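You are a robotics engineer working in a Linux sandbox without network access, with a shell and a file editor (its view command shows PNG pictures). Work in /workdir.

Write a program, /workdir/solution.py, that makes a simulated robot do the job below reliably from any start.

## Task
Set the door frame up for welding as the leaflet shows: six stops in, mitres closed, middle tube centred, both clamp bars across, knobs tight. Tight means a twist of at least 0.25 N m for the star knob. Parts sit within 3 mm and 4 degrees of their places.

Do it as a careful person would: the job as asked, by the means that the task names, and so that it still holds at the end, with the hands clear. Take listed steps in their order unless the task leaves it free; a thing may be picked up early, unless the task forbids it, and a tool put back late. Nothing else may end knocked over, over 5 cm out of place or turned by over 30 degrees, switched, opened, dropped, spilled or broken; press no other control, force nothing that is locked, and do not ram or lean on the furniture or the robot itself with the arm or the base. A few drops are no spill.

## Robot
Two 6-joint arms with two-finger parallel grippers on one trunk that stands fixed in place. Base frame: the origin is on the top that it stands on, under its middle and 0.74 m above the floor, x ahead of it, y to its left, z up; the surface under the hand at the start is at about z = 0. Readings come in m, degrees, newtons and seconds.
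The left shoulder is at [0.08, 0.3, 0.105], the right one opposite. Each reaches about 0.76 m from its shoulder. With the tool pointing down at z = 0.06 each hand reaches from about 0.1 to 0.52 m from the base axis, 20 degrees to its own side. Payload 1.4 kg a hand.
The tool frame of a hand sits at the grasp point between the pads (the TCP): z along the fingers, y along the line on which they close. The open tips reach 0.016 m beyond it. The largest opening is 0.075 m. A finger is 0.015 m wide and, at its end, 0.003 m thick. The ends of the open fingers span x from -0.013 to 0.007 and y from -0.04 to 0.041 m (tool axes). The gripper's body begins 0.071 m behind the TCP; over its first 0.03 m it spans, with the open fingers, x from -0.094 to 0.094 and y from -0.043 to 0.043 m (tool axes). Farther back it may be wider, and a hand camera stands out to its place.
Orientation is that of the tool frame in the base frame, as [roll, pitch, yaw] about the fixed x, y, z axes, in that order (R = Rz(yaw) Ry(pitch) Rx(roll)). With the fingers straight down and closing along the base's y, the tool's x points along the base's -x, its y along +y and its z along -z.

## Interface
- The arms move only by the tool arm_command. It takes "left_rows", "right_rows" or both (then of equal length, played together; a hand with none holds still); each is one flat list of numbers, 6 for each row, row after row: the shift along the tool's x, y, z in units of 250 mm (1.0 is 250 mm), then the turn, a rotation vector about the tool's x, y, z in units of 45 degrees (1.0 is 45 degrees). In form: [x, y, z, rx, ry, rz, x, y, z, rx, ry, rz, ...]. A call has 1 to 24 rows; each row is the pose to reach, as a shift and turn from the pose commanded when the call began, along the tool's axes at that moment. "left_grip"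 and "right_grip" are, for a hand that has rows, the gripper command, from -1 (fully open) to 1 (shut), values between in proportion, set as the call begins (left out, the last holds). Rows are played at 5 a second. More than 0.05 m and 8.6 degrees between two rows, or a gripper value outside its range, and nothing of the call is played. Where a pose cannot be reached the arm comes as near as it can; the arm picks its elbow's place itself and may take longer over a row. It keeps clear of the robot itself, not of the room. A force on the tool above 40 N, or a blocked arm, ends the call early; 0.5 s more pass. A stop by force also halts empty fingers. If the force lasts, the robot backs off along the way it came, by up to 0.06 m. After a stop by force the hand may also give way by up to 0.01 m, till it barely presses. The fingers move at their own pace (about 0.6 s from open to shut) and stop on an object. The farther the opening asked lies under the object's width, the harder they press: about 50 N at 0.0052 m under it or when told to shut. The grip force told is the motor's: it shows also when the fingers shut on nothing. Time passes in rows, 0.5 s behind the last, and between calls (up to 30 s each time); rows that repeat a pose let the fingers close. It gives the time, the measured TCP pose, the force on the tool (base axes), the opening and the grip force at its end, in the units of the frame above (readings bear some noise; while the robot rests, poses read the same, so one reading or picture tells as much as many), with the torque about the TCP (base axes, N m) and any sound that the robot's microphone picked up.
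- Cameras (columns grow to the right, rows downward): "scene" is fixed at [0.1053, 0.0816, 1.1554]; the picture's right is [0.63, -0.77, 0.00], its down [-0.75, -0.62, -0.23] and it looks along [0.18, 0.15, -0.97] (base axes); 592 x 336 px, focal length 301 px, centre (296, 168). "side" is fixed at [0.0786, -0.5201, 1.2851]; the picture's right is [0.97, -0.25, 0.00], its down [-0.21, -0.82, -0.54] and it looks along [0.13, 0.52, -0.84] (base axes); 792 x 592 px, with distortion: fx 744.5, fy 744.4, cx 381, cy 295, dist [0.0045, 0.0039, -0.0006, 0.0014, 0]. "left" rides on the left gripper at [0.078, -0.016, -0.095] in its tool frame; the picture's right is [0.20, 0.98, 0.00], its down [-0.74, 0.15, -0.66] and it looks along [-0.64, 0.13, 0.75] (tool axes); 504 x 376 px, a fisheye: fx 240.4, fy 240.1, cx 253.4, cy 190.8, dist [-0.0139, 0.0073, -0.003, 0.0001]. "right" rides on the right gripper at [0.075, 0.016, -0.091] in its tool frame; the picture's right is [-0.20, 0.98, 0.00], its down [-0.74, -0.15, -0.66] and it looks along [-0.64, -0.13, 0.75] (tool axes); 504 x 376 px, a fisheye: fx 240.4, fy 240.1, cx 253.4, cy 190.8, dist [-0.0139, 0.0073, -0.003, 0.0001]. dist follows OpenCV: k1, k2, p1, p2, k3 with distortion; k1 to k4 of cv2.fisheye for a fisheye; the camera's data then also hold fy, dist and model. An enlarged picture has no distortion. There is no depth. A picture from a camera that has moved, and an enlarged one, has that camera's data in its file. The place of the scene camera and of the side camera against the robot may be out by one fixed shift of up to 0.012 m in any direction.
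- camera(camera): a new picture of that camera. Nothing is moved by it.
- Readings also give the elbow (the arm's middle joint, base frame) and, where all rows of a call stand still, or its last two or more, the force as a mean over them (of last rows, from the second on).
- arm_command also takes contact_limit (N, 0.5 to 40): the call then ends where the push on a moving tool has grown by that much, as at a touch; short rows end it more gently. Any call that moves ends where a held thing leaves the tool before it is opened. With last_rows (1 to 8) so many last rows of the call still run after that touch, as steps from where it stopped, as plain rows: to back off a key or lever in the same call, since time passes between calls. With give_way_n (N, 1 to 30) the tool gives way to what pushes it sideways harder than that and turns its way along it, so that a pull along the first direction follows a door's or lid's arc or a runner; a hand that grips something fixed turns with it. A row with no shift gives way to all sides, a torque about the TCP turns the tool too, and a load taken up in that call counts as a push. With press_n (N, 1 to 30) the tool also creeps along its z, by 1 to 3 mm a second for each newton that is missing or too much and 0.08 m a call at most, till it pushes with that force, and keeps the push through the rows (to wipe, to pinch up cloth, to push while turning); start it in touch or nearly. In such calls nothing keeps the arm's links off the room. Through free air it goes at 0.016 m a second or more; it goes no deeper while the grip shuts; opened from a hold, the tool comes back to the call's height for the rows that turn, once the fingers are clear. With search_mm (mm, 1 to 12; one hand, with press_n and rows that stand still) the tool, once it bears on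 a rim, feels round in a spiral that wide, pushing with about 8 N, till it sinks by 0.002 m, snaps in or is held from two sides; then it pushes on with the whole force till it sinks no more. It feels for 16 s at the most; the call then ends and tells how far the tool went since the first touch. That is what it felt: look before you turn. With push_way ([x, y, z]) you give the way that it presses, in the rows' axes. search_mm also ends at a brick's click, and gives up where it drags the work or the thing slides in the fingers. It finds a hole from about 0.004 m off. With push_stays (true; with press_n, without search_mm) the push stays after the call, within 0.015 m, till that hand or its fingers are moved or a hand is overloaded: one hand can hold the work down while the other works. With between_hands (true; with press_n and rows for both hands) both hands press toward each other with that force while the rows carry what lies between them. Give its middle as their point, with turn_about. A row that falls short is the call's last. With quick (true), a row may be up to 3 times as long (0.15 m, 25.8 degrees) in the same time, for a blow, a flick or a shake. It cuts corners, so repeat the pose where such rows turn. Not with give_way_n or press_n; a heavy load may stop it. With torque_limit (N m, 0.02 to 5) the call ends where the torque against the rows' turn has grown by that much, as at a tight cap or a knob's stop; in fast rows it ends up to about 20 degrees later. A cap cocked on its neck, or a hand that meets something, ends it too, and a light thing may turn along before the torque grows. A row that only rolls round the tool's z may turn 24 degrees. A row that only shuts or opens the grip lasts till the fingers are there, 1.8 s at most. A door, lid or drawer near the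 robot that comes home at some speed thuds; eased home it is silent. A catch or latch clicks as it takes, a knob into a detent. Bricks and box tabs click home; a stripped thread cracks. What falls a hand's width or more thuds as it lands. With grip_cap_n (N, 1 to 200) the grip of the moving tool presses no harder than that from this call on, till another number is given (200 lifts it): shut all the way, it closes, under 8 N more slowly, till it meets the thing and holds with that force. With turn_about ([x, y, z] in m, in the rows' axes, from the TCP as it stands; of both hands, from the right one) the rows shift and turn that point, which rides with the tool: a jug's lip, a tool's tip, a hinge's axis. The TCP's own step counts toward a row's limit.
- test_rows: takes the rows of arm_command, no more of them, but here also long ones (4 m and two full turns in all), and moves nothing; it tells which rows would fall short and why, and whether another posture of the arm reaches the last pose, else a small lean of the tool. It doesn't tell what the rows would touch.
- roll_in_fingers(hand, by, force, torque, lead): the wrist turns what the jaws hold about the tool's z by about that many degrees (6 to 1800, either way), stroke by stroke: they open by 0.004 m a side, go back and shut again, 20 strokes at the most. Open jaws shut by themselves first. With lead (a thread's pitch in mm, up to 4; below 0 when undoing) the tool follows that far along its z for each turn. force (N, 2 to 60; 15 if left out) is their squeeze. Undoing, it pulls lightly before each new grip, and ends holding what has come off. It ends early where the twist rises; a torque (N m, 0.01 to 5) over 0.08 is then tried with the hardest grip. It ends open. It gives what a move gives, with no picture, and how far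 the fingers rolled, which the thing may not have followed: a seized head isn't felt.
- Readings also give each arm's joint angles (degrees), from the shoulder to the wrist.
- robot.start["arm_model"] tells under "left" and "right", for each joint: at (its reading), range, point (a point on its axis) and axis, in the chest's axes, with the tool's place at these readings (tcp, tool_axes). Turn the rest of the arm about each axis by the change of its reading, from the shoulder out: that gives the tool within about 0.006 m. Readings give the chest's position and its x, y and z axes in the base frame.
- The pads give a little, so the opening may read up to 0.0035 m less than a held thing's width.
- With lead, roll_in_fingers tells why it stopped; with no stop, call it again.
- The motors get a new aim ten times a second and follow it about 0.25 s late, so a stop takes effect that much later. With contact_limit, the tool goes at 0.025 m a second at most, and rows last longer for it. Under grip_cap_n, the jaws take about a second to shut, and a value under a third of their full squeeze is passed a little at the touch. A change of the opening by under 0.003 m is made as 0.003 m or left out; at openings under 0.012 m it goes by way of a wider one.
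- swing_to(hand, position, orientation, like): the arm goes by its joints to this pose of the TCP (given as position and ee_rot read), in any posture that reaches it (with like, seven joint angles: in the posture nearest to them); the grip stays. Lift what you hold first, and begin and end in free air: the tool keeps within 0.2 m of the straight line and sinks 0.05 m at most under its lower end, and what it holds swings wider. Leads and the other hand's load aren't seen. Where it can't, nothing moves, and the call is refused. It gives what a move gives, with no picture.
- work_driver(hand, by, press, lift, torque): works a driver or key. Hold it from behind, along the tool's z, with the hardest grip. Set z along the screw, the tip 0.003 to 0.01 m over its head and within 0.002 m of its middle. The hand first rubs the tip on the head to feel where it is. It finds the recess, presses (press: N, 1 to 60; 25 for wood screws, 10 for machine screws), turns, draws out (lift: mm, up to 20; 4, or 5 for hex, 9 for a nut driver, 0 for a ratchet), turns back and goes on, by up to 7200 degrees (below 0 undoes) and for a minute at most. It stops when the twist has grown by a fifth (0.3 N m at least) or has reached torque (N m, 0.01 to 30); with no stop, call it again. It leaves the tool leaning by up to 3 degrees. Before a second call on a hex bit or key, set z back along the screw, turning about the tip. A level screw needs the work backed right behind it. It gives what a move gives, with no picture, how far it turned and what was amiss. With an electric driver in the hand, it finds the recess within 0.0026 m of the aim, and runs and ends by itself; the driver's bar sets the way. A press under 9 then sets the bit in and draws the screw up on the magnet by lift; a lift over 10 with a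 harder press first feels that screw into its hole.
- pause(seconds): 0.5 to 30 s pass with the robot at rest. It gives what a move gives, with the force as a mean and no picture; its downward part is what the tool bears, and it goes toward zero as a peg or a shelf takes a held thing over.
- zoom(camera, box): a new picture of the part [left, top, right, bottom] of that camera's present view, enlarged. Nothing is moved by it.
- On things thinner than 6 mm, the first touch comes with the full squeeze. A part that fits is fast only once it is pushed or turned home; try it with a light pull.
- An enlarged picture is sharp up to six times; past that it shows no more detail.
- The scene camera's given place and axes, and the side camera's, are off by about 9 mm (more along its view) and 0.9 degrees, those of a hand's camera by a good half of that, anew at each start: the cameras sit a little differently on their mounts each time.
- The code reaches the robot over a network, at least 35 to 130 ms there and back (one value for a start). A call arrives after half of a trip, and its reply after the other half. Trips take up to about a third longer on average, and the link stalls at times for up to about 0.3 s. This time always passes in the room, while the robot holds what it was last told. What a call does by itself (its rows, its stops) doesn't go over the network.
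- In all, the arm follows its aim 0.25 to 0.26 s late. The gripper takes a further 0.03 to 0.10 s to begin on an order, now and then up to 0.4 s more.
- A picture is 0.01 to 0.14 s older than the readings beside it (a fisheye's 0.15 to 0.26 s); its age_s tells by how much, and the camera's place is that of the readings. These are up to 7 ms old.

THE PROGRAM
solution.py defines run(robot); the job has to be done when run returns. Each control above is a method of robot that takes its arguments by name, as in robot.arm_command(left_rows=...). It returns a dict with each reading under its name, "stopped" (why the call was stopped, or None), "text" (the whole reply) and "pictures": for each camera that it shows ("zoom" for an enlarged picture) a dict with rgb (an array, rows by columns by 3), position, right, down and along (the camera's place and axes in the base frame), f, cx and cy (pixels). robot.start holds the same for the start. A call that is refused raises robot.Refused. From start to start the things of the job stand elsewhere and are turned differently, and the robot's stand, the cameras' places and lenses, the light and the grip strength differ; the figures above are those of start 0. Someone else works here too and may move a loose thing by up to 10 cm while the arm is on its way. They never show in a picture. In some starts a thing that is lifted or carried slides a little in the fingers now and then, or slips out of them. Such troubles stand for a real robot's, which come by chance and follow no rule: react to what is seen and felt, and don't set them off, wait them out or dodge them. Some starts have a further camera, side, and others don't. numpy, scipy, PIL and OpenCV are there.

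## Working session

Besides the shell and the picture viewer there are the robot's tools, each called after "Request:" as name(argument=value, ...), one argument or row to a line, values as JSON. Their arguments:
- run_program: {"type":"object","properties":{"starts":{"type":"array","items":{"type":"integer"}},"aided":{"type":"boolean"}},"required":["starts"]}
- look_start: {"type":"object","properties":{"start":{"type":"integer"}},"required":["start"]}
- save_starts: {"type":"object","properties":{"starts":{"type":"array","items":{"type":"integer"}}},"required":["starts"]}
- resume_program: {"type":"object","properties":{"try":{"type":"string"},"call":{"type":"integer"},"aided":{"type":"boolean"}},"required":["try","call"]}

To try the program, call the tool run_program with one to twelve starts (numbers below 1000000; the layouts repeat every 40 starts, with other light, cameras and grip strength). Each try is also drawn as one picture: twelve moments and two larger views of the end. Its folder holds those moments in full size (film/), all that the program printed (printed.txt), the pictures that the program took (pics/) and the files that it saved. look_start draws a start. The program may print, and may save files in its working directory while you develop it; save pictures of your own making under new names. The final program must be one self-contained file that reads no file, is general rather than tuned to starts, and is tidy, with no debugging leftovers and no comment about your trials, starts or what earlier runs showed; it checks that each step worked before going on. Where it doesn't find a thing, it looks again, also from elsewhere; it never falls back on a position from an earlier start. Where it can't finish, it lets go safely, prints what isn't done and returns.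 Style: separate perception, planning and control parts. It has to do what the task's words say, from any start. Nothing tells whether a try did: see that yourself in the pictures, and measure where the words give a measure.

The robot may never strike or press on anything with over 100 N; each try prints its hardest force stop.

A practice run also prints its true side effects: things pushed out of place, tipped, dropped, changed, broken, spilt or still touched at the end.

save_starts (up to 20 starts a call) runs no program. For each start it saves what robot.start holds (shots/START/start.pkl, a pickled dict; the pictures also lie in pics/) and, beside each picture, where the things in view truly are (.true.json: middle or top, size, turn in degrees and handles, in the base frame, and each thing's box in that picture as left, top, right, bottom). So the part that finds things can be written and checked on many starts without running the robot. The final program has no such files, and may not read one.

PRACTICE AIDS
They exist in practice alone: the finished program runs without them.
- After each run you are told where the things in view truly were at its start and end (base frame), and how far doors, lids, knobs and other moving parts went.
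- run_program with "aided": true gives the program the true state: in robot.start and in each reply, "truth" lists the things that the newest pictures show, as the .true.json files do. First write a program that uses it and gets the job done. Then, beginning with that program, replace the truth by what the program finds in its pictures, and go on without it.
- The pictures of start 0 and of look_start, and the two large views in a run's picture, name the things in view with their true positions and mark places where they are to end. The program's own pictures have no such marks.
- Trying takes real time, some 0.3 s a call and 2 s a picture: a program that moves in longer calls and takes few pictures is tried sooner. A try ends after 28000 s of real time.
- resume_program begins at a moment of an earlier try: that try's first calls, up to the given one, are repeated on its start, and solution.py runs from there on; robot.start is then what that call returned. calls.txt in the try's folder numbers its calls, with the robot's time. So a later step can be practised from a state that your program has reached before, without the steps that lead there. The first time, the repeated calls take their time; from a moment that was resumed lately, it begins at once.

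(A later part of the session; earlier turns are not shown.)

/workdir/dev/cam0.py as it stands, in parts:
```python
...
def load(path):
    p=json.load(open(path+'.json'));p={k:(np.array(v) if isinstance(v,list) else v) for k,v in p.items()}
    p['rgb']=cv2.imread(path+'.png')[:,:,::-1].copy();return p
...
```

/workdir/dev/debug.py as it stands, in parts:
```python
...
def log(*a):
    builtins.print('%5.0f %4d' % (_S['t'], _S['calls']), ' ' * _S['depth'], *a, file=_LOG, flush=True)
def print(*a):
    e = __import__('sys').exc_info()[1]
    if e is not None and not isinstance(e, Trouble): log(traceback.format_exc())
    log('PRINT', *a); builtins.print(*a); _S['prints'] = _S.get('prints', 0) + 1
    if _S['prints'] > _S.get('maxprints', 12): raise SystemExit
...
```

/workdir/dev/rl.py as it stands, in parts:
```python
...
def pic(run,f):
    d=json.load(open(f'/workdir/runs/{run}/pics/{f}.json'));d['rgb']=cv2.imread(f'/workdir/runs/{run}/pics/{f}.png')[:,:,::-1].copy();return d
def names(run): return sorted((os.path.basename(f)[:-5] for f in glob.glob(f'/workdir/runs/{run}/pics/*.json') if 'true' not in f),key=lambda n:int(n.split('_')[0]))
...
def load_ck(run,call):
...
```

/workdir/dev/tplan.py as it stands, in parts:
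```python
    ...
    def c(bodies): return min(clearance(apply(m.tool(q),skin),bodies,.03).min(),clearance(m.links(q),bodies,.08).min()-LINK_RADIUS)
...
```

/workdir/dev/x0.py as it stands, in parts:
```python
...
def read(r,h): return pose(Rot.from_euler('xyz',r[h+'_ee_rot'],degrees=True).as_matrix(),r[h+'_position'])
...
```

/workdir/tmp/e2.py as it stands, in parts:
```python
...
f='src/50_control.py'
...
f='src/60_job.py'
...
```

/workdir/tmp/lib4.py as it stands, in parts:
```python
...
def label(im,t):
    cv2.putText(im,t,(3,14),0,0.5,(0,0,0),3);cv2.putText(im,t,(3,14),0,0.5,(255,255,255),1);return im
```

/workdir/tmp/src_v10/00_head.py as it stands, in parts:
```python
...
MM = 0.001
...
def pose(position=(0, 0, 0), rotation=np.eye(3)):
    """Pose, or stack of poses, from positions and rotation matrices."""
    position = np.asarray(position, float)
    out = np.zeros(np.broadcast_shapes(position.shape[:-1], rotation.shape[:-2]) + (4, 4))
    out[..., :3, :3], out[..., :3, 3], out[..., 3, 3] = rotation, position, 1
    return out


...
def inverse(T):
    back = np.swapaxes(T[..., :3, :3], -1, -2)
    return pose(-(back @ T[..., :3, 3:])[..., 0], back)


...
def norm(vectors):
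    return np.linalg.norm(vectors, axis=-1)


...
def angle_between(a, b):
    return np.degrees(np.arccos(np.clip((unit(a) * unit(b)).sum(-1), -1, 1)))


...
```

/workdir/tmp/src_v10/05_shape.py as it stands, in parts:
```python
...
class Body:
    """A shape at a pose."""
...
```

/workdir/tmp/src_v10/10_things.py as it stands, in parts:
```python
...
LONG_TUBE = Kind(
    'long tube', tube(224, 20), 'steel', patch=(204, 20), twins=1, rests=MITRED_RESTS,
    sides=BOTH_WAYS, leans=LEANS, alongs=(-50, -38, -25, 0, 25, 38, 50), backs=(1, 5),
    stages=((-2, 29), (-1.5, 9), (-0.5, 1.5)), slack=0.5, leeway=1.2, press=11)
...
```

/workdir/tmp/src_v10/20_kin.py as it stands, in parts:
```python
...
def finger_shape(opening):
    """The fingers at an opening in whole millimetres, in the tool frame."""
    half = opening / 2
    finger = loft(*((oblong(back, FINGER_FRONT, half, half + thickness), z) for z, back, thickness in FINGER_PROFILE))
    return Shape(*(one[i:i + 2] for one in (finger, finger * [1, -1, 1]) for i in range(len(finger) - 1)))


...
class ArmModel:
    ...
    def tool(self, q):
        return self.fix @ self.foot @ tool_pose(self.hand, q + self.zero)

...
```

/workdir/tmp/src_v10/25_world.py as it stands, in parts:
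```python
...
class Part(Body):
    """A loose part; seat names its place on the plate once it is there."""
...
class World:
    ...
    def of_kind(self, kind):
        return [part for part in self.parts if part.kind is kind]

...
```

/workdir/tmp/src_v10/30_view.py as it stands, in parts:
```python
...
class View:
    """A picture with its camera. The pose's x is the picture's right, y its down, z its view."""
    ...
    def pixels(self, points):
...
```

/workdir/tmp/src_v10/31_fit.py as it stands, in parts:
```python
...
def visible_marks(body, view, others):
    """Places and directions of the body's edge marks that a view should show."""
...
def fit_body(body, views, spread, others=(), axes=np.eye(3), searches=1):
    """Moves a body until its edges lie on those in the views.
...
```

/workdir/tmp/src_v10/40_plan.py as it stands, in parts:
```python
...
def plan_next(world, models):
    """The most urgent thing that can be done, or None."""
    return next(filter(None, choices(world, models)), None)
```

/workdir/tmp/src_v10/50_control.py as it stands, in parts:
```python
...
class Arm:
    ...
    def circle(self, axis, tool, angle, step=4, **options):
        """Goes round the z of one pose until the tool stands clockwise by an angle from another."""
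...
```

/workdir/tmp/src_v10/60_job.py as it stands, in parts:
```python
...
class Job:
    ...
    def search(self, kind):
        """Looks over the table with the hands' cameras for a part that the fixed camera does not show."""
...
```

```bash
cd /workdir && cat > tmp/load1.py <<'EOF'
# collects the in-hand sightings of tubes with the later measured place
exec(open('/workdir/dev/rl.py').read())
import re
out=[]
runs=sys.argv[2:]
for run in runs:
    L=open(f'/workdir/runs/{run}/log.txt').read().split('\n')
    cks={int(f.split('ck_')[1][:-4]) for f in glob.glob(f'/workdir/runs/{run}/ck_*.pkl')}
    N=names(run);C=[l.split() for l in open(f'/workdir/runs/{run}/calls.txt')];C=[c for c in C if c and c[0].isdigit() and c[3] in('camera','zoom')]
    N=[n for n in N if not n.startswith('000')];M={int(c[0]):n for c,n in zip(C,N)}
    for i,l in enumerate(L):
        if not re.search(r' move \w+ long tube None .*==> \w+ long tube row',l): continue
        ck=int(l.split()[1])
        j=next((k for k in range(i+1,len(L)) if ' survey -> ' in L[k]),None)
        if j is None or ck not in cks: continue
        blk=L[i:j]
        if any('PRINT' in b or 'grip_in_seat' in b for b in blk) or sum('sink ->' in b for b in blk)!=1: continue
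        g=next(k for k,b in enumerate(blk) if 'set_opening -> 0.0' in b)
        fits=[b for b in blk[g:] if 'fit#' in b and 'long tube' in b]
        call=int(fits[0].split()[1]);ck2=int(L[j].split()[1])
        w,ms,st=load_ck(run,ck)
        try: a=plan_next(w,ms)
        except Exception as e: print('plan',e); continue
        if not isinstance(a,tuple) or a[0].site.kind is not LONG_TUBE or not a[1].site.seat: print(run,ck,'other plan'); continue
        start,goal=a;hand=start.hand
        lean=int(re.findall(r'lean (\d+)',l)[0])
        if hand!=l.split()[3] or abs(angle_between(start.tool[:3,2],-Z)-lean)>1.5: print(run,ck,'other plan2'); continue
        w2,_,_=load_ck(run,ck2)
        p=min(w2.of_kind(LONG_TUBE),key=lambda p:norm(p.position-goal.at[:3,3]))
        err=(inverse(goal.at)@p.pose)[0,3]
        out.append(dict(run=run,ck=ck,call=call,pic=M[call],hand=hand,grasp=start.grasp,mount=ms[hand].mount,err=err,fits=fits,tool=goal.tool))
        print(run,ck,call,hand,'along %.0f lean %d err %.1f'%(start.grasp[0,3]*1e3,lean,err*1e3),[f.split()[6] for f in fits],flush=True)
pickle.dump(out,open(sys.argv[1],'wb'))
EOF
R=$(cd runs; ls -d 045_* 046_* 047_* 051_*); A=$(echo $R | tr ' ' '\n' | awk 'NR%2'); B=$(echo $R | tr ' ' '\n' | awk 'NR%2==0')
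(OMP_NUM_THREADS=1 python3 tmp/load1.py tmp/loadA.pkl $A > tmp/loadA.txt 2>&1 &  OMP_NUM_THREADS=1 python3 tmp/load1.py tmp/loadB.pkl $B > tmp/loadB.txt 2>&1; wait); cat tmp/loadA.txt tmp/loadB.txt | cut -c1-130
```

```text
045_start42 391 other plan
045_start42 469 other plan
045_start44 419 other plan
045_start44 492 other plan
045_start90 876 other plan
045_start90 930 other plan
045_start92 594 other plan
045_start92 714 other plan
045_start94 473 other plan
045_start94 565 other plan
045_start96 490 other plan
045_start96 557 other plan
046_start100 815 other plan
046_start100 956 other plan
046_start102 1147 other plan
046_start102 1235 other plan
046_start104 688 other plan
046_start106 466 other plan
046_start106 524 other plan
046_start108 400 other plan
046_start108 617 other plan
046_start98 1490 other plan
046_start98 1593 other plan
047_start110 511 other plan
047_start110 716 other plan
047_start112 444 other plan
047_start112 601 other plan
047_start115 471 other plan
047_start115 561 other plan
047_start117 613 other plan
047_start117 672 other plan
047_start119 535 other plan
047_start119 619 other plan
047_start121 599 other plan
047_start121 673 other plan
047_start121 756 other plan
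051_start122 429 other plan
051_start122 537 other plan
051_start124 439 other plan
051_start124 521 other plan
051_start126 394 other plan
051_start126 513 other plan
051_start128 403 other plan
051_start128 538 other plan
051_start130 767 other plan
051_start130 840 other plan
051_start132 563 other plan
051_start132 701 other plan
045_start43 499 other plan
045_start43 665 other plan
045_start89 498 other plan
045_start89 582 other plan
045_start91 715 other plan
045_start91 841 other plan
045_start93 628 other plan
045_start93 715 other plan
045_start95 420 other plan
045_start95 566 other plan
045_start97 882 other plan
045_start97 973 other plan
046_start101 481 other plan
046_start101 543 other plan
046_start103 431 other plan
046_start103 601 other plan
046_start105 617 other plan
046_start105 796 other plan
046_start107 405 other plan
046_start107 494 other plan
046_start109 480 other plan
046_start109 548 other plan
046_start99 529 other plan
046_start99 589 other plan
047_start111 409 other plan
047_start111 537 other plan
047_start113 547 other plan
047_start113 665 other plan
047_start116 379 other plan
047_start118 393 other plan
047_start118 611 other plan
047_start120 444 other plan
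047_start120 546 other plan
047_start138 555 other plan
047_start138 631 other plan
051_start123 577 other plan
051_start123 710 other plan
051_start125 610 other plan
051_start125 766 other plan
051_start127 444 other plan
051_start127 514 other plan
051_start129 524 other plan
051_start129 725 other plan
051_start131 754 other plan
051_start131 816 other plan
051_start133 549 other plan
051_start133 660 other plan
```

```bash
cd /workdir && cat src/40_plan.py
```

```text
# ======================================================================================
# Planning
# ======================================================================================

HOVER = 0.045           # a hand looks from this far over its work, and comes and goes straight up and down
LINK_RADIUS = 0.045
ROBOT_BERTH = 0.04      # an arm may refuse to come nearer than this to the robot's own body
WIGGLE = np.array([0.3, 0, 0, 0.3, 0.3, 0])     # degrees that the joints swing to and fro as they settle
BRINK_ROOM = 4 * MM     # room that is planned under a part to be set on an edge, for the lower finger
RELAY_COST = 4          # of putting a part down on the way, against a cost of 1 for an awkward grasp


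class NoWay(Trouble):
    """An arm cannot get to a posture."""


class Surroundings:
    """What one arm has to keep clear of while the other is parked."""

    def __init__(self, world, models, hand, without=None):
        self.model, self.robot = models[hand], [POLE, *trunks(models, hand)]
        self.bodies = [*world.bodies(without), *trunks(models, hand)]

    def room_for(self, points, limit=0.02):
        return np.minimum(clearance(points, self.bodies, limit), points[..., 2])

    def room_for_links(self, q):
        return clearance(self.model.links(q), self.bodies, 0.02 + LINK_RADIUS).min(-1) - LINK_RADIUS

    def room_from_robot(self, q, points):
        """How far the links and points that ride with the tool stay from the robot's own body."""
        links = clearance(self.model.links(q), self.robot, ROBOT_BERTH + LINK_RADIUS).min(-1) - LINK_RADIUS
        return np.minimum(clearance(apply(self.model.tool(q), points), self.robot, ROBOT_BERTH).min(-1), links)

    def permits_work(self, q, points):
        """Whether the robot lets the arm come down to the first of some postures and go through them all."""
        if self.room_from_robot(q, points).min() > 0.99 * ROBOT_BERTH:
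            return True
        tucked = np.r_[min(q[0, 0], 30), TUCKED[1:]]
        high = self.model.solve(raised(self.model.tool(q[0]), HOVER))
        return self.model.permits([tucked, high if joint_room(high) > 0 else q[0], *q, q[-1] + WIGGLE, q[-1] - WIGGLE])


def hand_margin(points):
    """The room that points of the hand need: little at the fingertips, more farther up."""
    return np.interp(points[:, 2], [-0.07, 0.005], [4 * MM, 1.2 * MM])


def straight(model, start, end, step):
    """Joint angles that take the tool from one pose to another in steps of a given length."""
    move = as_step(inverse(start) @ end)
    count = int(max(norm(move[:3]), 0.1 * norm(move[3:])) / step) + 1
    path = model.solve(np.array([start @ small_move(move * (i + 1) / count) for i in range(count)]))
    if not np.isfinite(path).all():
        raise Trouble('a place is out of reach')
    return path


# ---- ways through the air

def path_room(around, path, points):
    """The room that the arm and points riding with its tool have along a path: from all things, and from the robot."""
    samples = [path[:1]]
    for start, end in zip(path, path[1:]):
        count = int(abs((end - start) * [1, 1, 1, 0.6, 0.6, 0.4]).max() / 2) + 1
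        samples.append(np.linspace(start, end, count + 1)[1:])
    q = np.concatenate(samples)
    room = np.minimum(around.room_for(apply(around.model.tool(q), points)).min(1), around.room_for_links(q))
    return room, around.room_from_robot(q, points)


def ways_between(model, start, goal):
    """Paths between two postures: first low ones, then with the arm raised and drawn in, then roundabout ones."""
    def way_out(q, lift, tuck):
        lifted = model.solve(raised(model.tool(q), lift))
        lifted = lifted if joint_room(lifted) > 0 else q
        return [q, lifted, lifted + tuck * (TUCKED - lifted) * [0, 1, 1, 1, 1, 0]]

    for lift, tuck in ((0, 0), (0.025, 0), (0.05, 0), (0, 0.3), (0.05, 0.3), (0, 0.6), (0.05, 0.6), (0, 1), (0.08, 1)):
        yield np.array(way_out(start, lift, tuck) + way_out(goal, lift, tuck)[::-1])
    rng = np.random.default_rng(0)
    for _ in range(150):
        first, last = way_out(start, 0.03, 0)[:2], way_out(goal, 0.03, 0)[1::-1]
        via = first[1] + rng.uniform(size=6) * (last[0] - first[1]) + rng.normal(size=6) * [15, 12, 15, 12, 15, 20]
        if joint_room(via) > 2:
            yield np.array([*first, via, *last])


def plan_path(around, start, goal, points):
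    """The first way between two postures that keeps well clear, or else the roomiest."""
    best, found = 2 * MM, None
    for path in ways_between(around.model, start, goal):
        room, berth = path_room(around, path, points)
        room = np.minimum(room, berth / 2)
        clear = room.min() >= min(0.018, room[0] - MM, room[-1] - MM) and (room[4:-4] > 0.01).all()
        if (clear or room[2:].min() > best) and (berth.min() > 0.99 * ROBOT_BERTH or around.model.permits(path[1:])):
            best, found = room[2:].min(), path[1:]
            if clear:
                break
    if found is None:
        raise NoWay('no free way for the arm')
    return found


def calibration_postures(around, plate, room, seed, count=10):
    """Postures with some room, as unlike each other as can be, from which the hand's camera sees the plate."""
    model = around.model
    q = np.random.default_rng(seed).uniform([-40, 0, 40, 35, 62, -100], [70, 55, 110, 84, 118, 100], (6000, 6))
    tools = model.tool(q)
    cameras = tools @ model.mount @ turn(X, 15)
    aims = plate.position - cameras[:, :3, 3]
    good = ((abs(tools[:, 2, 3] - 0.16) < 0.04) & (abs(tools[:, 0, 3] - 0.33) < 0.13)
            & (angle_between(tools[:, :3, 2], -Z) < 35) & (angle_between(aims, cameras[:, :3, 2]) < 24))
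    good[good] = around.room_for(apply(tools[good], hand_shape(model.hand, 75).corners), room).min(1) >= room
    q = q[good & (norm(aims) <= max(0.27, np.sort(norm(aims[good]))[:26].max()))]
    chosen = [0]
    for _ in range(count - 1):
        chosen.append(norm((q[:, None] - q[chosen]) / [1, 1, 1, 1, 0.7, 2]).min(1).argmax())
    return sorted(q[chosen], key=lambda posture: posture[5])


# ---- grasps, and ways of a part to its seat

def failure_cost(failures, hand, tools):
    """What tool poses cost for being like those that came to nothing."""
    def likeness(failed):
        steps = as_step((inverse(failed) @ tools).reshape(-1, 4, 4)).reshape(*tools.shape[:-2], 6)
        return np.maximum(1 - norm(steps / np.repeat([0.04, 0.7], 3)), 0)

    return 2 * sum(likeness(failed) for name, failed in failures if name == hand)


class Hold:
    """How one hand holds a part that lies at a pose: the tool in the part's frame, and how far to open."""

    def __init__(self, site, key, gap):
        side, twin, grasp = self.key = key
        self.site, self.hand, self.at = site, list(HANDS)[side], site.poses[twin]
        self.grasp, self.width = site.kind.grasps[grasp], site.kind.widths[grasp]
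        self.opening = self.width + gap

    @property
    def tool(self):
        return self.at @ self.grasp


class Site:
    """A pose of a part with the cost of each hand, twin and grasp there.

    Costs are first rough, and are made exact only for the holds that a plan wants.
    """
    GAPS = ((16 * MM, 0), (11 * MM, 0.3), (7 * MM, 0.9))     # the jaws' spare opening and its cost

    def __init__(self, world, models, kind, at, part=None, seat=None):
        self.models, self.kind, self.part, self.seat, self.failures = models, kind, part, seat, world.failures
        self.poses, self.holds = at @ kind.twins, {}
        self.around = {hand: Surroundings(world, models, hand, part) for hand in HANDS}
        self.costs = np.array([self._rough_costs(hand) for hand in HANDS]) + norm(at[:3, 3] - world.plate.position) / 2

    def _tools(self, spin):
        return self.poses[:, None] @ turn(Z, -spin) @ self.kind.grasps

    def _rough_costs(self, hand):
        """Costs by lean, reach and the room of the hand's corners."""
        stroke, tools = self.kind.stroke if self.seat else 0, self._tools(0)
        lean = angle_between(tools[..., :3, 2], -Z)
        corners = hand_shape(hand, round(self.kind.widths.min() / MM) + 7).corners
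        good = lean < (21 if stroke else 62)
        good[good] = (tools[good][:, 2, :3] @ corners.T + tools[good][:, 2, 3:] > hand_margin(corners)).all(1)
        room = np.full(lean.shape, 90.0)
        for height, spin in [(0, 0), (HOVER, 0)] + [(0, spin) for spin in range(stroke, 0, -32)]:
            q = self.models[hand].solve(raised(self._tools(spin)[good], height))
            room[good] = np.minimum(room[good], joint_room(q, 6 if height else 14))
            good &= room > 2.5
        if good.any() and (self.part or self.seat):
            good[good] = (self.around[hand].room_for(apply(tools[good], corners), 5 * MM) > hand_margin(corners)).all(1)
        costs = (lean / (25 if self.seat else 35)) ** 2 + np.maximum(1 - room / 12, 0) ** 2
        return np.where(good, costs + failure_cost(self.failures, hand, tools), np.inf)

    def best_hold(self, side, grasp, tolerance=0):
        """The cheapest hold with a hand and grasp, or None if a closer look adds over a tolerance to its cost."""
        key = side, self.costs[side, :, grasp].argmin(), grasp
        if key not in self.holds:
            self.holds[key], extra = self._look_closer(key)
            self.costs[key] += extra
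            if extra > tolerance:
                return None
        return self.holds[key]

    def least_cost(self):
        """The cost of its best hold, if one of the few that seem best will do."""
        for _ in range(8):
            side, _, grasp = np.unravel_index(self.costs.argmin(), self.costs.shape)
            if self.costs.min() == np.inf or self.best_hold(side, grasp):
                return self.costs.min()
        return min((self.costs[key] for key in self.holds), default=np.inf)

    def _look_closer(self, key):
        """The hold with the widest opening that has room all the way down, and what it costs on top."""
        for gap, cost in self.GAPS:
            hold = Hold(self, key, gap)
            tools, around = raised(hold.tool, np.array([HOVER, 0.025, 0.012, 0])), self.around[hold.hand]
            q, skin = around.model.solve(tools), hand_shape(hold.hand, round(hold.opening / MM)).skin
            if around.room_for_links(q).min() < 0:
                break
            spare = (around.room_for(apply(tools, skin), 8 * MM) - hand_margin(skin)).min()
            if spare > 0 and Body(self.kind.shape, hold.at).distance(apply(hold.tool, skin), 3 * MM).min() > 2 * MM:
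                if not around.permits_work(q, skin[::3]):
                    break
                closeness = max(0.99 - around.room_from_robot(q, skin[::3]).min() / ROBOT_BERTH, 0)
                return hold, cost + max(0.6 - spare / (4 * MM), 0) + 3 * closeness
        return None, np.inf


def free_poses(world, models, kind, part, rests):
    """Poses on bare table where a part may be put down: the roomiest in each patch of the table."""
    spots = at_height(lattice(np.arange(0.12, 0.52, 0.02), np.arange(-0.7, 0.71, 0.02)), 0)
    spots = spots[[world.room_on_table(spot) > kind.shape.reach + 0.05 for spot in spots]]
    spots = spots[norm(spots - POLE.position) > 0.17]
    bodies = [*world.bodies(part), *(model.trunk() for model in models.values())]
    line = np.linspace(-X, X, 9) * (kind.patch[0] - kind.patch[1]) / 2 + 4 * MM * Z
    patches = np.unique((spots[:, :2] / [0.13, 0.17]).round(), axis=0, return_inverse=True)[1].ravel()
    found = []
    for rest in rests:
        upright = rest[2, 2] > 0.9
        for yaw in np.arange(0, 360 / len(kind.twins) if upright else 360, 30):
            places = pose(spots) @ turn(Z, yaw)
            room = clearance(apply(places, line), bodies, 0.07).min(1) - kind.patch[1] / 2
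            for patch in np.unique(patches[room > 0.025]):
                found.append(places[np.argmax(room * (patches == patch))] @ rest)
    return found


def cheapest_move(kind, starts, goals, relays):
    """The first move of the cheapest way from a start to a goal, with up to three stops on the table.

    Returns the holds for picking up and for putting down, or None.
    """
    ends, sites = [*goals, *relays], [*goals, *relays, *starts]
    costs = np.array([site.costs.min(1) for site in sites]) + kind.costs / 2
    for attempt in range(1500):
        onward = np.r_[np.zeros(len(goals)), np.full(len(relays), np.inf)]
        for _ in range(4):
            putting = costs[:len(ends)] + onward[:, None, None]
            total = (costs + putting.min(0)).reshape(len(sites), -1)
            onward[len(goals):] = total[len(goals):len(ends)].min(1) + RELAY_COST
        here = len(ends) + total[len(ends):].min(1).argmin()
        if total[here].min() == np.inf:
            return None
        holds = []
        while here >= len(goals) and len(holds) < 8:
            side, grasp = divmod(total[here].argmin(), len(kind.grasps))
            there = putting[:, side, grasp].argmin()
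            for index in (here, there):
                holds.append(sites[index].best_hold(side, grasp, attempt / 150))
                costs[index] = sites[index].costs.min(1) + kind.costs / 2
            here = there
        if all(holds):
            return holds[:2], total[len(ends):].min()
    return None


def plan_move(world, models, parts, seats):
    """The next move that brings one of some parts of a kind to, or nearer to, one of the seats."""
    kind = parts[0].kind
    starts = [Site(world, models, kind, part.pose, part=part) for part in parts]
    own = parts[0] if len(parts) == 1 else None
    goals = [Site(world, models, kind, world.plate.pose @ at, own, name) for name, at in seats.items()]
    found = cheapest_move(kind, starts, goals, [])
    if found is None or found[1] > RELAY_COST + 1:
        rests = [rest for rest, _ in kind.rests[:1 + (found is None)]]
        relays = [Site(world, models, kind, at) for at in free_poses(world, models, kind, own, rests)]
        found = cheapest_move(kind, starts, goals, relays) or found
    return found and found[0]


def plan_clearing(world, models, part, hold=None, rests=None):
    """A move that takes a part to bare table; with a hold, in that hold."""
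    kind, start = part.kind, hold.site if hold else Site(world, models, part.kind, part.pose, part=part)
    if hold:
        start.costs[:], start.costs[hold.key] = np.inf, 0
    rests = rests or [rest for rest, _ in kind.rests]
    goals = [Site(world, models, kind, at) for at in free_poses(world, models, kind, None, rests)]
    found = goals and cheapest_move(kind, [start], goals, [])
    return found and found[0]


def plan_tipping(world, models, part):
    """A move that sets an overturned part on an edge, from which it tips on, or else down in a handier place."""
    if part.kind.long:
        rolled = 90 * np.sign(part.pose[2, 1])
        brinks = [raised(resting(part.shape, turn(X, rolled + tilt)), BRINK_ROOM) for tilt in (-58, 58)]
    else:
        brinks = [resting(part.shape, turn(Y, 100) @ turn(Z, 30))]
    return plan_clearing(world, models, part, rests=brinks) or plan_clearing(world, models, part)


def plan_retreat(world, models, hold):
    """Where a part goes that cannot go where it was meant to: back, or to bare table if it was perched."""
    move = Part(hold.site.kind, hold.at).perched and plan_clearing(world, models, hold.site.part, hold)
    return move[1] if move else hold


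def between_neighbours(world, part, seat):
    """A tube's seat, shifted along the tube to where it has most room from the other tubes."""
    shifts = np.linspace(-MM, MM, 21) * (part.kind.colour == 'steel')
    tubes = [other for other in world.parts if other.seat and other.kind.colour == 'steel' and other is not part]
    seats = seat @ pose(np.outer(shifts, X))
    room = clearance(apply(seats @ pose(part.kind.stages[-2]), part.shape.skin), tubes, 4 * MM).min(1)
    return seats[np.argmax(room - 0.1 * abs(shifts))]


# ---- raking parts that no hand can grasp where they lie

Rake = collections.namedtuple('Rake', 'hand part start end')


def rake_tools(part, face):
    """Poses of shut fingers behind a part, their tips just over the ground; the best for pushing come first."""
    lean, aside, roll = lattice((10, 20, 28, 35, 42, 49, 55), (0, -30, 30, -60, 60, -90, 90), range(-180, 180, 30)).T
    order = np.argsort(lean / 40 + abs(aside) / 45 + 2 * abs(abs(roll) - 90) / 90)
    tilts = (turn(Z, aside) @ turn(Y, lean) @ turn(Z, roll - aside) @ TOOL_DOWN)[order]
    frame = pose(at_height(part.position[:2], part.bottom)) @ turn(Z, face)
    rear, _, height = (apply(inverse(frame), part.corners) * [-1, 1, 1]).max(0)
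    x, y, z = np.moveaxis(apply(tilts, finger_shape(0).skin), -1, 0)
    up = 3 * MM - z.min(1)
    front, tip = (np.where(z + up[:, None] < top, x, -1).max(1) for top in (height + 3 * MM, 6 * MM))
    touching = (z + up[:, None] < height + 3 * MM) & (x > front[:, None] - 3 * MM)
    shifts = np.c_[-rear - 7 * MM - front, -(y * touching).sum(1) / touching.sum(1), up]
    return (frame @ pose(shifts) @ tilts)[front - tip < 1.5 * height]


def rake_outcomes(world, models, part):
    """The free ways to push a part, each with the cost of grasping it afterwards or its distance from the arms."""
    kind, others = part.kind, world.bodies(part)
    feet = np.array([arm_foot(hand) for hand in HANDS])
    if kind.long:
        ways = lattice(heading(part.pose[:3, 0]) + np.arange(0, 360, 90), (-25, 0, 25))
    else:
        ways = lattice(range(0, 360, 15), [0])
    for (face, aside), length in itertools.product(ways, (0.03, 0.06, 0.09)):
        way = turn(Z, face + aside)[:3, 0]
        sweep = pose(np.linspace(0 * way, length * way, 9) + 2 * MM * Z) @ part.pose
        room = clearance(apply(sweep, part.shape.skin), [*others, *trunks(models)]).min(1)
        if room.min() >= min(1.5 * MM, room[0]) and world.room_on_table(sweep[-1, :3, 3]) > kind.shape.reach:
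            cost = Site(world, models, kind, pose(length * way) @ part.pose, part=part).least_cost()
            cost = min(cost, 8 + 20 * abs(norm(feet - sweep[-1, :3, 3]) - 0.3).min())
            endwise = abs(part.pose[:3, 0] @ way) > 0.8 and kind.long
            yield cost + abs(aside) / 50 + 2 * endwise + 1 - room[-1] / 0.02, part, face, (length + 0.01) * way


def plan_rake(world, models, parts):
    """The rake with the best outcome for one of some parts."""
    outcomes = [outcome for part in parts for outcome in rake_outcomes(world, models, part)]
    for _, part, face, shift in sorted(outcomes, key=lambda outcome: outcome[0]):
        starts = rake_tools(part, face)
        tools = pose(np.r_[[HOVER * Z], np.linspace(0 * shift, shift, 5), [shift + HOVER * Z]]) @ starts[:, None]
        candidates = []
        for hand in HANDS:
            around, shape = Surroundings(world, models, hand, part), hand_shape(hand, 0)
            q = around.model.solve(tools)
            good = (joint_room(q, 8).min(1) > 3) & (failure_cost(world.failures, hand, starts) < 3)
            for points in (shape.corners, shape.skin[::3]):
                if good.any():
                    good[good] = (around.room_for(apply(tools[good], points), 5 * MM) > hand_margin(points)).all((1, 2))
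            candidates += [(index, hand, around, q[index]) for index in np.flatnonzero(good)]
        for index, hand, around, q in sorted(candidates, key=lambda candidate: candidate[:2])[:40]:
            if around.room_for_links(q).min() > 0 and around.permits_work(q, hand_shape(hand, 0).skin[::3]):
                return Rake(hand, part, starts[index], tools[index, -2])
    return None


# ---- the next thing to do

def wants_work(world, part):
    """Whether a seated part needs a hand again; once it is built over, only if it is nearly out of bounds."""
    if part.kind is KNOB:
        return part.seat not in world.tight
    settings, later = world.settings[part.kind, part.seat], KINDS[KINDS.index(part.kind) + 1]
    leeway = part.kind.leeway + 0.4 * MM * max(settings - 2, 0) if world.open_seats(later) else np.inf
    astray = part in world.in_the_way or world.misfit(part) > min(leeway, 2.4 * MM)
    return astray and not world.tight and settings < 10


def choices(world, models):
    """What could be done next, the most urgent first: moves, rakes, or a kind of which a part has to be found."""
    due = world.due
    for part in filter(world.is_over_plate, world.loose()):
        if part.kind is due:
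            yield plan_move(world, models, [part], world.open_seats(due))
        yield plan_clearing(world, models, part)
    for kind, seats in STEPS:
        needed_now = kind is due and not world.loose(due)
        if len(world.of_kind(kind)) < len(seats) and (needed_now or kind not in world.sought):
            yield kind
    for kind, seats in STEPS:
        for part in world.of_kind(kind):
            if part.seat and wants_work(world, part):
                yield plan_move(world, models, [part], {part.seat: seats[part.seat]})
        if kind is due:
            yield plan_move(world, models, world.loose(due), world.open_seats(due))
            yield from (plan_tipping(world, models, part) for part in world.loose(due) if part.overturned)
            yield plan_rake(world, models, world.loose(due))
            for part in world.loose():
                if part.kind is not due and clearance(part.corners, world.loose(due), 0.08).min() < 0.08:
                    yield plan_clearing(world, models, part)
            return


def plan_next(world, models):
    """The most urgent thing that can be done, or None."""
    return next(filter(None, choices(world, models)), None)
```

```bash
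cd /workdir && sed -i 's/isinstance(a,tuple)/isinstance(a,list)/' tmp/load1.py && R=$(cd runs; ls -d 045_* 046_* 047_* 051_*); A=$(echo $R | tr ' ' '\n' | awk 'NR%2'); B=$(echo $R | tr ' ' '\n' | awk 'NR%2==0')
(OMP_NUM_THREADS=1 python3 tmp/load1.py tmp/loadA.pkl $A > tmp/loadA.txt 2>&1 &  OMP_NUM_THREADS=1 python3 tmp/load1.py tmp/loadB.pkl $B > tmp/loadB.txt 2>&1; wait); cat tmp/loadA.txt tmp/loadB.txt | tr -d "'," | cut -c1-130
```

```text
045_start42 391 402 left along 25 lean 0 err -0.6 [0.85 0.85]
045_start42 469 480 left along -27 lean 10 err -0.5 [0.78 0.71 0.54 0.44 0.77 0.77 0.54 0.46]
045_start44 419 431 left along -25 lean 0 err -0.1 [0.78 0.68 0.59 0.53 0.77 0.70 0.60 0.52]
045_start44 492 506 left along 27 lean 10 err 1.1 [0.81 0.60 0.48 0.51 0.85]
045_start90 876 888 left along -25 lean 0 err 0.1 [0.73 0.57 0.52 0.40 0.71 0.59 0.51 0.38]
045_start90 930 944 left along -4 lean 20 err 5.6 [0.67 0.69 0.55 0.55 0.70 0.68 0.57 0.63]
045_start92 594 607 left along 27 lean 10 err -0.5 [0.84 0.84]
045_start92 714 735 right along 25 lean 0 err 0.7 [0.74 0.60 0.53 0.44 0.73 0.65 0.57 0.42]
045_start94 473 486 left along 25 lean 0 err -0.7 [0.80 0.57 0.47 0.51 0.80 0.62 0.48 0.52]
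045_start94 565 577 left along -27 lean 10 err -0.6 [0.73 0.65 0.51 0.41 0.72 0.66 0.53 0.41]
045_start96 490 502 left along -25 lean 0 err -0.1 [0.77 0.62 0.58 0.48 0.77 0.63 0.59 0.49]
045_start96 557 569 left along -0 lean 0 err 0.7 [0.63 0.68 0.62 0.58 0.71 0.67 0.64 0.59]
046_start100 815 827 left along 25 lean 0 err 0.7 [0.77 0.57 0.54 0.52 0.76 0.61 0.53 0.53]
046_start100 956 970 left along -25 lean 0 err 0.1 [0.78 0.69 0.63 0.52 0.86]
046_start102 1147 1161 left along -25 lean 0 err 0.4 [0.62 0.52 0.58 0.53 0.65 0.57 0.58 0.50]
046_start102 1235 1250 left along -27 lean 10 err 0.1 [0.65 0.54 0.38 0.39 0.66 0.54 0.48 0.37]
046_start104 688 702 left along 25 lean 0 err -0.7 [0.73 0.60 0.47 0.46 0.75 0.64 0.48 0.53]
046_start106 466 478 left along -25 lean 0 err 0.5 [0.80 0.64 0.57 0.46 0.81 0.64 0.57 0.46]
046_start106 524 538 left along 29 lean 20 err 0.3 [0.72 0.60 0.48 0.48 0.74 0.63 0.48 0.51]
046_start108 400 421 right along -29 lean 20 err 1.5 [0.63 0.50 0.40 0.40 0.64 0.46 0.39 0.42]
046_start108 617 629 right along 25 lean 0 err -0.9 [0.78 0.61 0.55 0.45 0.81 0.63 0.56 0.45]
046_start98 1490 1502 left along -25 lean 0 err -0.4 [0.87 0.88]
046_start98 1593 1607 left along 4 lean 20 err 2.3 [0.74 0.75 0.71 0.73 0.75 0.73 0.71 0.73]
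047_start110 511 524 left along -25 lean 0 err -1.7 [0.70 0.69 0.60 0.53 0.73 0.70 0.60 0.54]
047_start110 716 732 left along -36 lean 10 err 0.7 [0.58 0.46 0.44 0.42 0.61 0.52 0.47 0.45]
047_start112 444 458 left along -25 lean 0 err 0.9 [0.82 0.67 0.60 0.45 0.80 0.69 0.61 0.50]
047_start112 601 615 left along -25 lean 0 err 0.1 [0.71 0.61 0.54 0.45 0.71 0.58 0.54 0.46]
047_start115 471 483 left along 29 lean 20 err 0.2 [0.79 0.61 0.48 0.53 0.77 0.55 0.48 0.54]
047_start115 561 574 left along -32 lean 30 err -0.7 [0.67 0.59 0.45 0.51 0.68 0.67 0.53 0.49]
047_start117 613 625 left along -27 lean 10 err 0.9 [0.82 0.82]
047_start117 672 684 left along 27 lean 10 err 0.3 [0.79 0.57 0.45 0.49 0.76 0.61 0.46 0.50]
047_start119 535 548 left along -25 lean 0 err -0.2 [0.77 0.59 0.54 0.43 0.72 0.61 0.63 0.46]
047_start119 619 632 left along 25 lean 0 err -1.2 [0.87 0.86]
047_start121 599 613 left along 25 lean 0 err -0.8 [0.81 0.62 0.47 0.51 0.81 0.60 0.50 0.50]
047_start121 673 684 left along 23 lean 10 err -8.6 [0.88 0.88]
047_start121 756 769 left along -27 lean 10 err -0.2 [0.73 0.67 0.57 0.46 0.74 0.67 0.63 0.49]
051_start122 429 441 left along 25 lean 0 err 7.9 [0.77 0.63 0.50 0.56 0.81 0.64 0.53 0.58]
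051_start122 537 550 left along -27 lean 10 err -0.3 [0.79 0.65 0.54 0.46 0.79 0.65 0.61 0.50]
051_start124 439 450 left along -25 lean 0 err 0.4 [0.75 0.64 0.53 0.45 0.75 0.64 0.54 0.48]
051_start124 521 536 left along 27 lean 10 err -0.5 [0.75 0.61 0.43 0.44 0.76 0.61 0.42 0.49]
051_start126 394 407 right along -27 lean 10 err -0.0 [0.81 0.63 0.46 0.52 0.77 0.64 0.45 0.58]
051_start126 513 528 right along 29 lean 20 err -0.3 [0.61 0.55 0.52 0.40 0.62 0.55 0.56 0.40]
051_start128 403 417 left along 27 lean 10 err 0.3 [0.78 0.64 0.47 0.49 0.78 0.62 0.49 0.50]
051_start128 538 550 left along 32 lean 30 err -5.7 [0.89 0.90]
051_start130 767 779 left along -25 lean 0 err 0.6 [0.76 0.58 0.58 0.46 0.75 0.61 0.59 0.45]
051_start130 840 853 left along -4 lean 20 err -1.6 [0.75 0.77 0.62 0.64 0.71 0.70 0.71 0.67]
051_start132 563 576 left along 27 lean 10 err -0.2 [0.80 0.64 0.47 0.52 0.82]
051_start132 701 714 right along 25 lean 0 err -0.0 [0.71 0.58 0.54 0.40 0.70 0.58 0.52 0.48]
045_start43 499 511 left along 4 lean 20 err 3.0 [0.71 0.70 0.64 0.61 0.69 0.65 0.62 0.60]
045_start43 665 677 right along -25 lean 0 err 0.1 [0.83 0.83]
045_start89 498 509 left along 29 lean 20 err 0.1 [0.75 0.60 0.44 0.47 0.75 0.56 0.45 0.47]
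045_start89 582 595 left along -44 lean 30 err -0.2 [0.65 0.56 0.41 0.42 0.65 0.56 0.41 0.42]
045_start91 715 728 left along -25 lean 0 err -0.8 [0.72 0.59 0.58 0.48 0.74 0.60 0.57 0.46]
045_start91 841 854 left along -4 lean 20 err -1.2 [0.76 0.72 0.69 0.68 0.75 0.75 0.70 0.73]
045_start93 628 643 left along -25 lean 0 err 0.1 [0.69 0.62 0.61 0.52 0.74 0.62 0.62 0.49]
045_start93 715 731 left along 25 lean 0 err -2.2 [0.83 0.83]
045_start95 420 431 left along 25 lean 0 err -0.7 [0.85 0.85]
045_start95 566 579 left along -25 lean 0 err -0.6 [0.82 0.69 0.66 0.48 0.82 0.69 0.67 0.51]
045_start97 882 893 left along -25 lean 0 err 0.2 [0.74 0.68 0.60 0.49 0.76 0.66 0.62 0.50]
045_start97 973 986 left along 25 lean 0 err -0.7 [0.85 0.84]
046_start101 481 492 left along -25 lean 0 err -0.8 [0.73 0.66 0.58 0.46 0.74 0.65 0.58 0.44]
046_start101 543 555 left along 25 lean 0 err -0.8 [0.82 0.60 0.47 0.52 0.82 0.60 0.46 0.52]
046_start103 431 443 left along -25 lean 0 err -0.2 [0.80 0.73 0.62 0.46 0.80 0.72 0.66 0.51]
046_start103 601 616 left along 27 lean 10 err -0.0 [0.82 0.82 0.63 0.51 0.51]
046_start105 617 628 left along 29 lean 20 err -0.4 [0.75 0.58 0.44 0.46 0.74 0.63 0.47 0.53]
046_start105 796 808 right along -25 lean 0 err 1.3 [0.84 0.85]
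046_start107 405 417 left along -25 lean 0 err -0.5 [0.85 0.80 0.70 0.60 0.51]
046_start107 494 509 left along 25 lean 0 err -0.7 [0.82 0.84]
046_start109 480 491 left along -25 lean 0 err 0.2 [0.77 0.69 0.64 0.49 0.76 0.65 0.64 0.51]
046_start109 548 560 left along 4 lean 20 err 4.0 [0.62 0.64 0.59 0.57 0.62 0.65 0.67 0.58]
046_start99 529 541 left along 25 lean 0 err -1.0 [0.83 0.84]
046_start99 589 601 left along -25 lean 0 err -1.4 [0.76 0.67 0.58 0.42 0.76 0.68 0.56 0.42]
047_start111 409 421 left along -25 lean 0 err -0.6 [0.72 0.72 0.58 0.49 0.73 0.69 0.58 0.52]
047_start111 537 550 left along -2 lean 10 err 3.6 [0.83 0.83]
047_start113 547 559 left along -25 lean 0 err -1.4 [0.77 0.64 0.55 0.49 0.80 0.65 0.57 0.52]
047_start113 665 677 left along 27 lean 10 err 0.1 [0.78 0.63 0.46 0.49 0.78 0.66 0.50 0.51]
047_start116 379 393 right along -29 lean 20 err 0.4 [0.68 0.53 0.35 0.38 0.70 0.54 0.38 0.39]
047_start118 393 405 left along 25 lean 0 err -1.9 [0.79 0.62 0.53 0.55 0.81 0.64 0.53 0.54]
047_start118 611 625 left along 25 lean 0 err -0.7 [0.80 0.56 0.49 0.47 0.78 0.56 0.50 0.49]
047_start120 444 456 left along -25 lean 0 err 0.4 [0.80 0.67 0.63 0.49 0.81 0.72 0.62 0.51]
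047_start120 546 564 left along 25 lean 0 err 1.1 [0.78 0.56 0.53 0.55 0.81 0.58 0.54 0.55]
047_start138 555 572 left along 27 lean 10 err 1.0 [0.83 0.85]
047_start138 631 643 left along -2 lean 10 err 3.4 [0.83 0.83]
051_start123 577 595 left along 29 lean 20 err 0.7 [0.78 0.63 0.47 0.50 0.77 0.65 0.52 0.51]
051_start123 710 722 right along -25 lean 0 err 0.7 [0.84 0.83]
051_start125 610 630 left along -2 lean 10 err -4.2 [0.66 0.72 0.64 0.68 0.71 0.78 0.64 0.69]
051_start125 766 785 left along -25 lean 0 err 1.2 [0.56 0.56 0.53 0.49 0.66 0.55 0.56 0.48]
051_start127 444 456 left along -25 lean 0 err 0.0 [0.68 0.69 0.62 0.55 0.71 0.68 0.63 0.54]
051_start127 514 528 left along 29 lean 20 err -0.1 [0.72 0.61 0.46 0.49 0.72 0.64 0.47 0.50]
051_start129 524 535 left along 29 lean 20 err 1.2 [0.73 0.61 0.42 0.47 0.76 0.60 0.44 0.48]
051_start129 725 738 left along -44 lean 30 err -0.5 [0.62 0.54 0.37 0.39 0.61 0.53 0.37 0.40]
051_start131 754 766 left along -25 lean 0 err -0.6 [0.72 0.61 0.50 0.42 0.74 0.66 0.59 0.48]
051_start131 816 828 left along 25 lean 0 err -0.6 [0.78 0.68 0.53 0.50 0.79 0.66 0.55 0.52]
051_start133 549 561 left along -25 lean 0 err 0.5 [0.76 0.59 0.58 0.47 0.75 0.64 0.60 0.49]
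051_start133 660 680 left along 25 lean 0 err -2.3 [0.89 0.89]
```

```bash
cd /workdir && cat > tmp/load2.py <<'EOF'
exec(open('/workdir/dev/rl.py').read())
np.set_printoptions(linewidth=200,suppress=True,precision=2)
D=pickle.load(open('tmp/loadA.pkl','rb'))+pickle.load(open('tmp/loadB.pkl','rb'))
def setup(d):
    tool=d['tool'];view=View(pic(d['run'],d['pic']),tool@d['mount'])
    part=Part(LONG_TUBE,tool@inverse(d['grasp']));fing=Body(finger_shape(20),tool)
    return tool,view,part,fing
def usual(tool,view,part,fing):
    near, far = (fit_body(part, [view], [slide, 0.8 * MM, slide, 0.5, swing, 0.5], [fing], tool[:3, :3], searches=3) for slide, swing in ((2.5 * MM, 2), (6 * MM, 8)))
    return near,far
def over(view,bodies,others,txt,size=560):
    im=view.rgb[:,:,::-1].copy();k=size/max(im.shape);im=cv2.resize(im,None,fx=k,fy=k,interpolation=cv2.INTER_AREA);out=np.zeros((size,size*2//3,3),np.uint8);im=im[:size,:size*2//3];out[:im.shape[0],:im.shape[1]]=im
    for body,c in zip(bodies,((0,0,255),(0,255,0),(255,0,0))):
        for p in view.pixels(visible_marks(body,view,others)[0])*k: cv2.circle(out,tuple(p.round().astype(int).tolist()),1,c,-1)
    return label(out,txt)
if __name__=='__main__':
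  ims=[]
  for d in D:
    if abs(d['err'])>2.9*MM:
        tool,view,part,fing=setup(d);near,far=usual(tool,view,part,fing)
        f,s=far if far[1]>near[1]+.05 else near
        print(d['run'],d['ck'],'err %.1f'%(d['err']*1e3),'near %.2f %.1f far %.2f %.1f'%(near[1],(inverse(part.pose)@near[0])[0,3]*1e3,far[1],(inverse(part.pose)@far[0])[0,3]*1e3),view.size)
        ims.append(over(view,[Body(part.shape,f),Body(part.shape,f@pose(d['err']*X))],[fing],d['run'][4:]+' %.1f'%(d['err']*1e3)))
  ims+=[ims[0]*0]*(-len(ims)%5)
  cv2.imwrite('tmp/t.png',np.vstack([np.hstack(ims[i:i+5]) for i in range(0,len(ims),5)]))
EOF
python3 tmp/load2.py
```

```text
045_start90 930 err 5.6 near 0.67 1.3 far 0.69 7.8 [504 504]
047_start121 673 err -8.6 near 0.87 -0.3 far 0.87 -1.3 [504 504]
051_start122 429 err 7.9 near 0.76 1.4 far 0.78 10.9 [504 504]
051_start128 538 err -5.7 near 0.89 -0.5 far 0.90 -1.9 [504 504]
045_start43 499 err 3.0 near 0.70 0.6 far 0.77 2.7 [504 504]
046_start109 548 err 4.0 near 0.62 1.7 far 0.62 2.0 [504 504]
047_start111 537 err 3.6 near 0.83 -0.3 far 0.83 -0.1 [504 504]
047_start138 631 err 3.4 near 0.82 0.6 far 0.81 2.9 [504 504]
051_start125 610 err -4.2 near 0.67 1.8 far 0.70 5.6 [504 504]
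```

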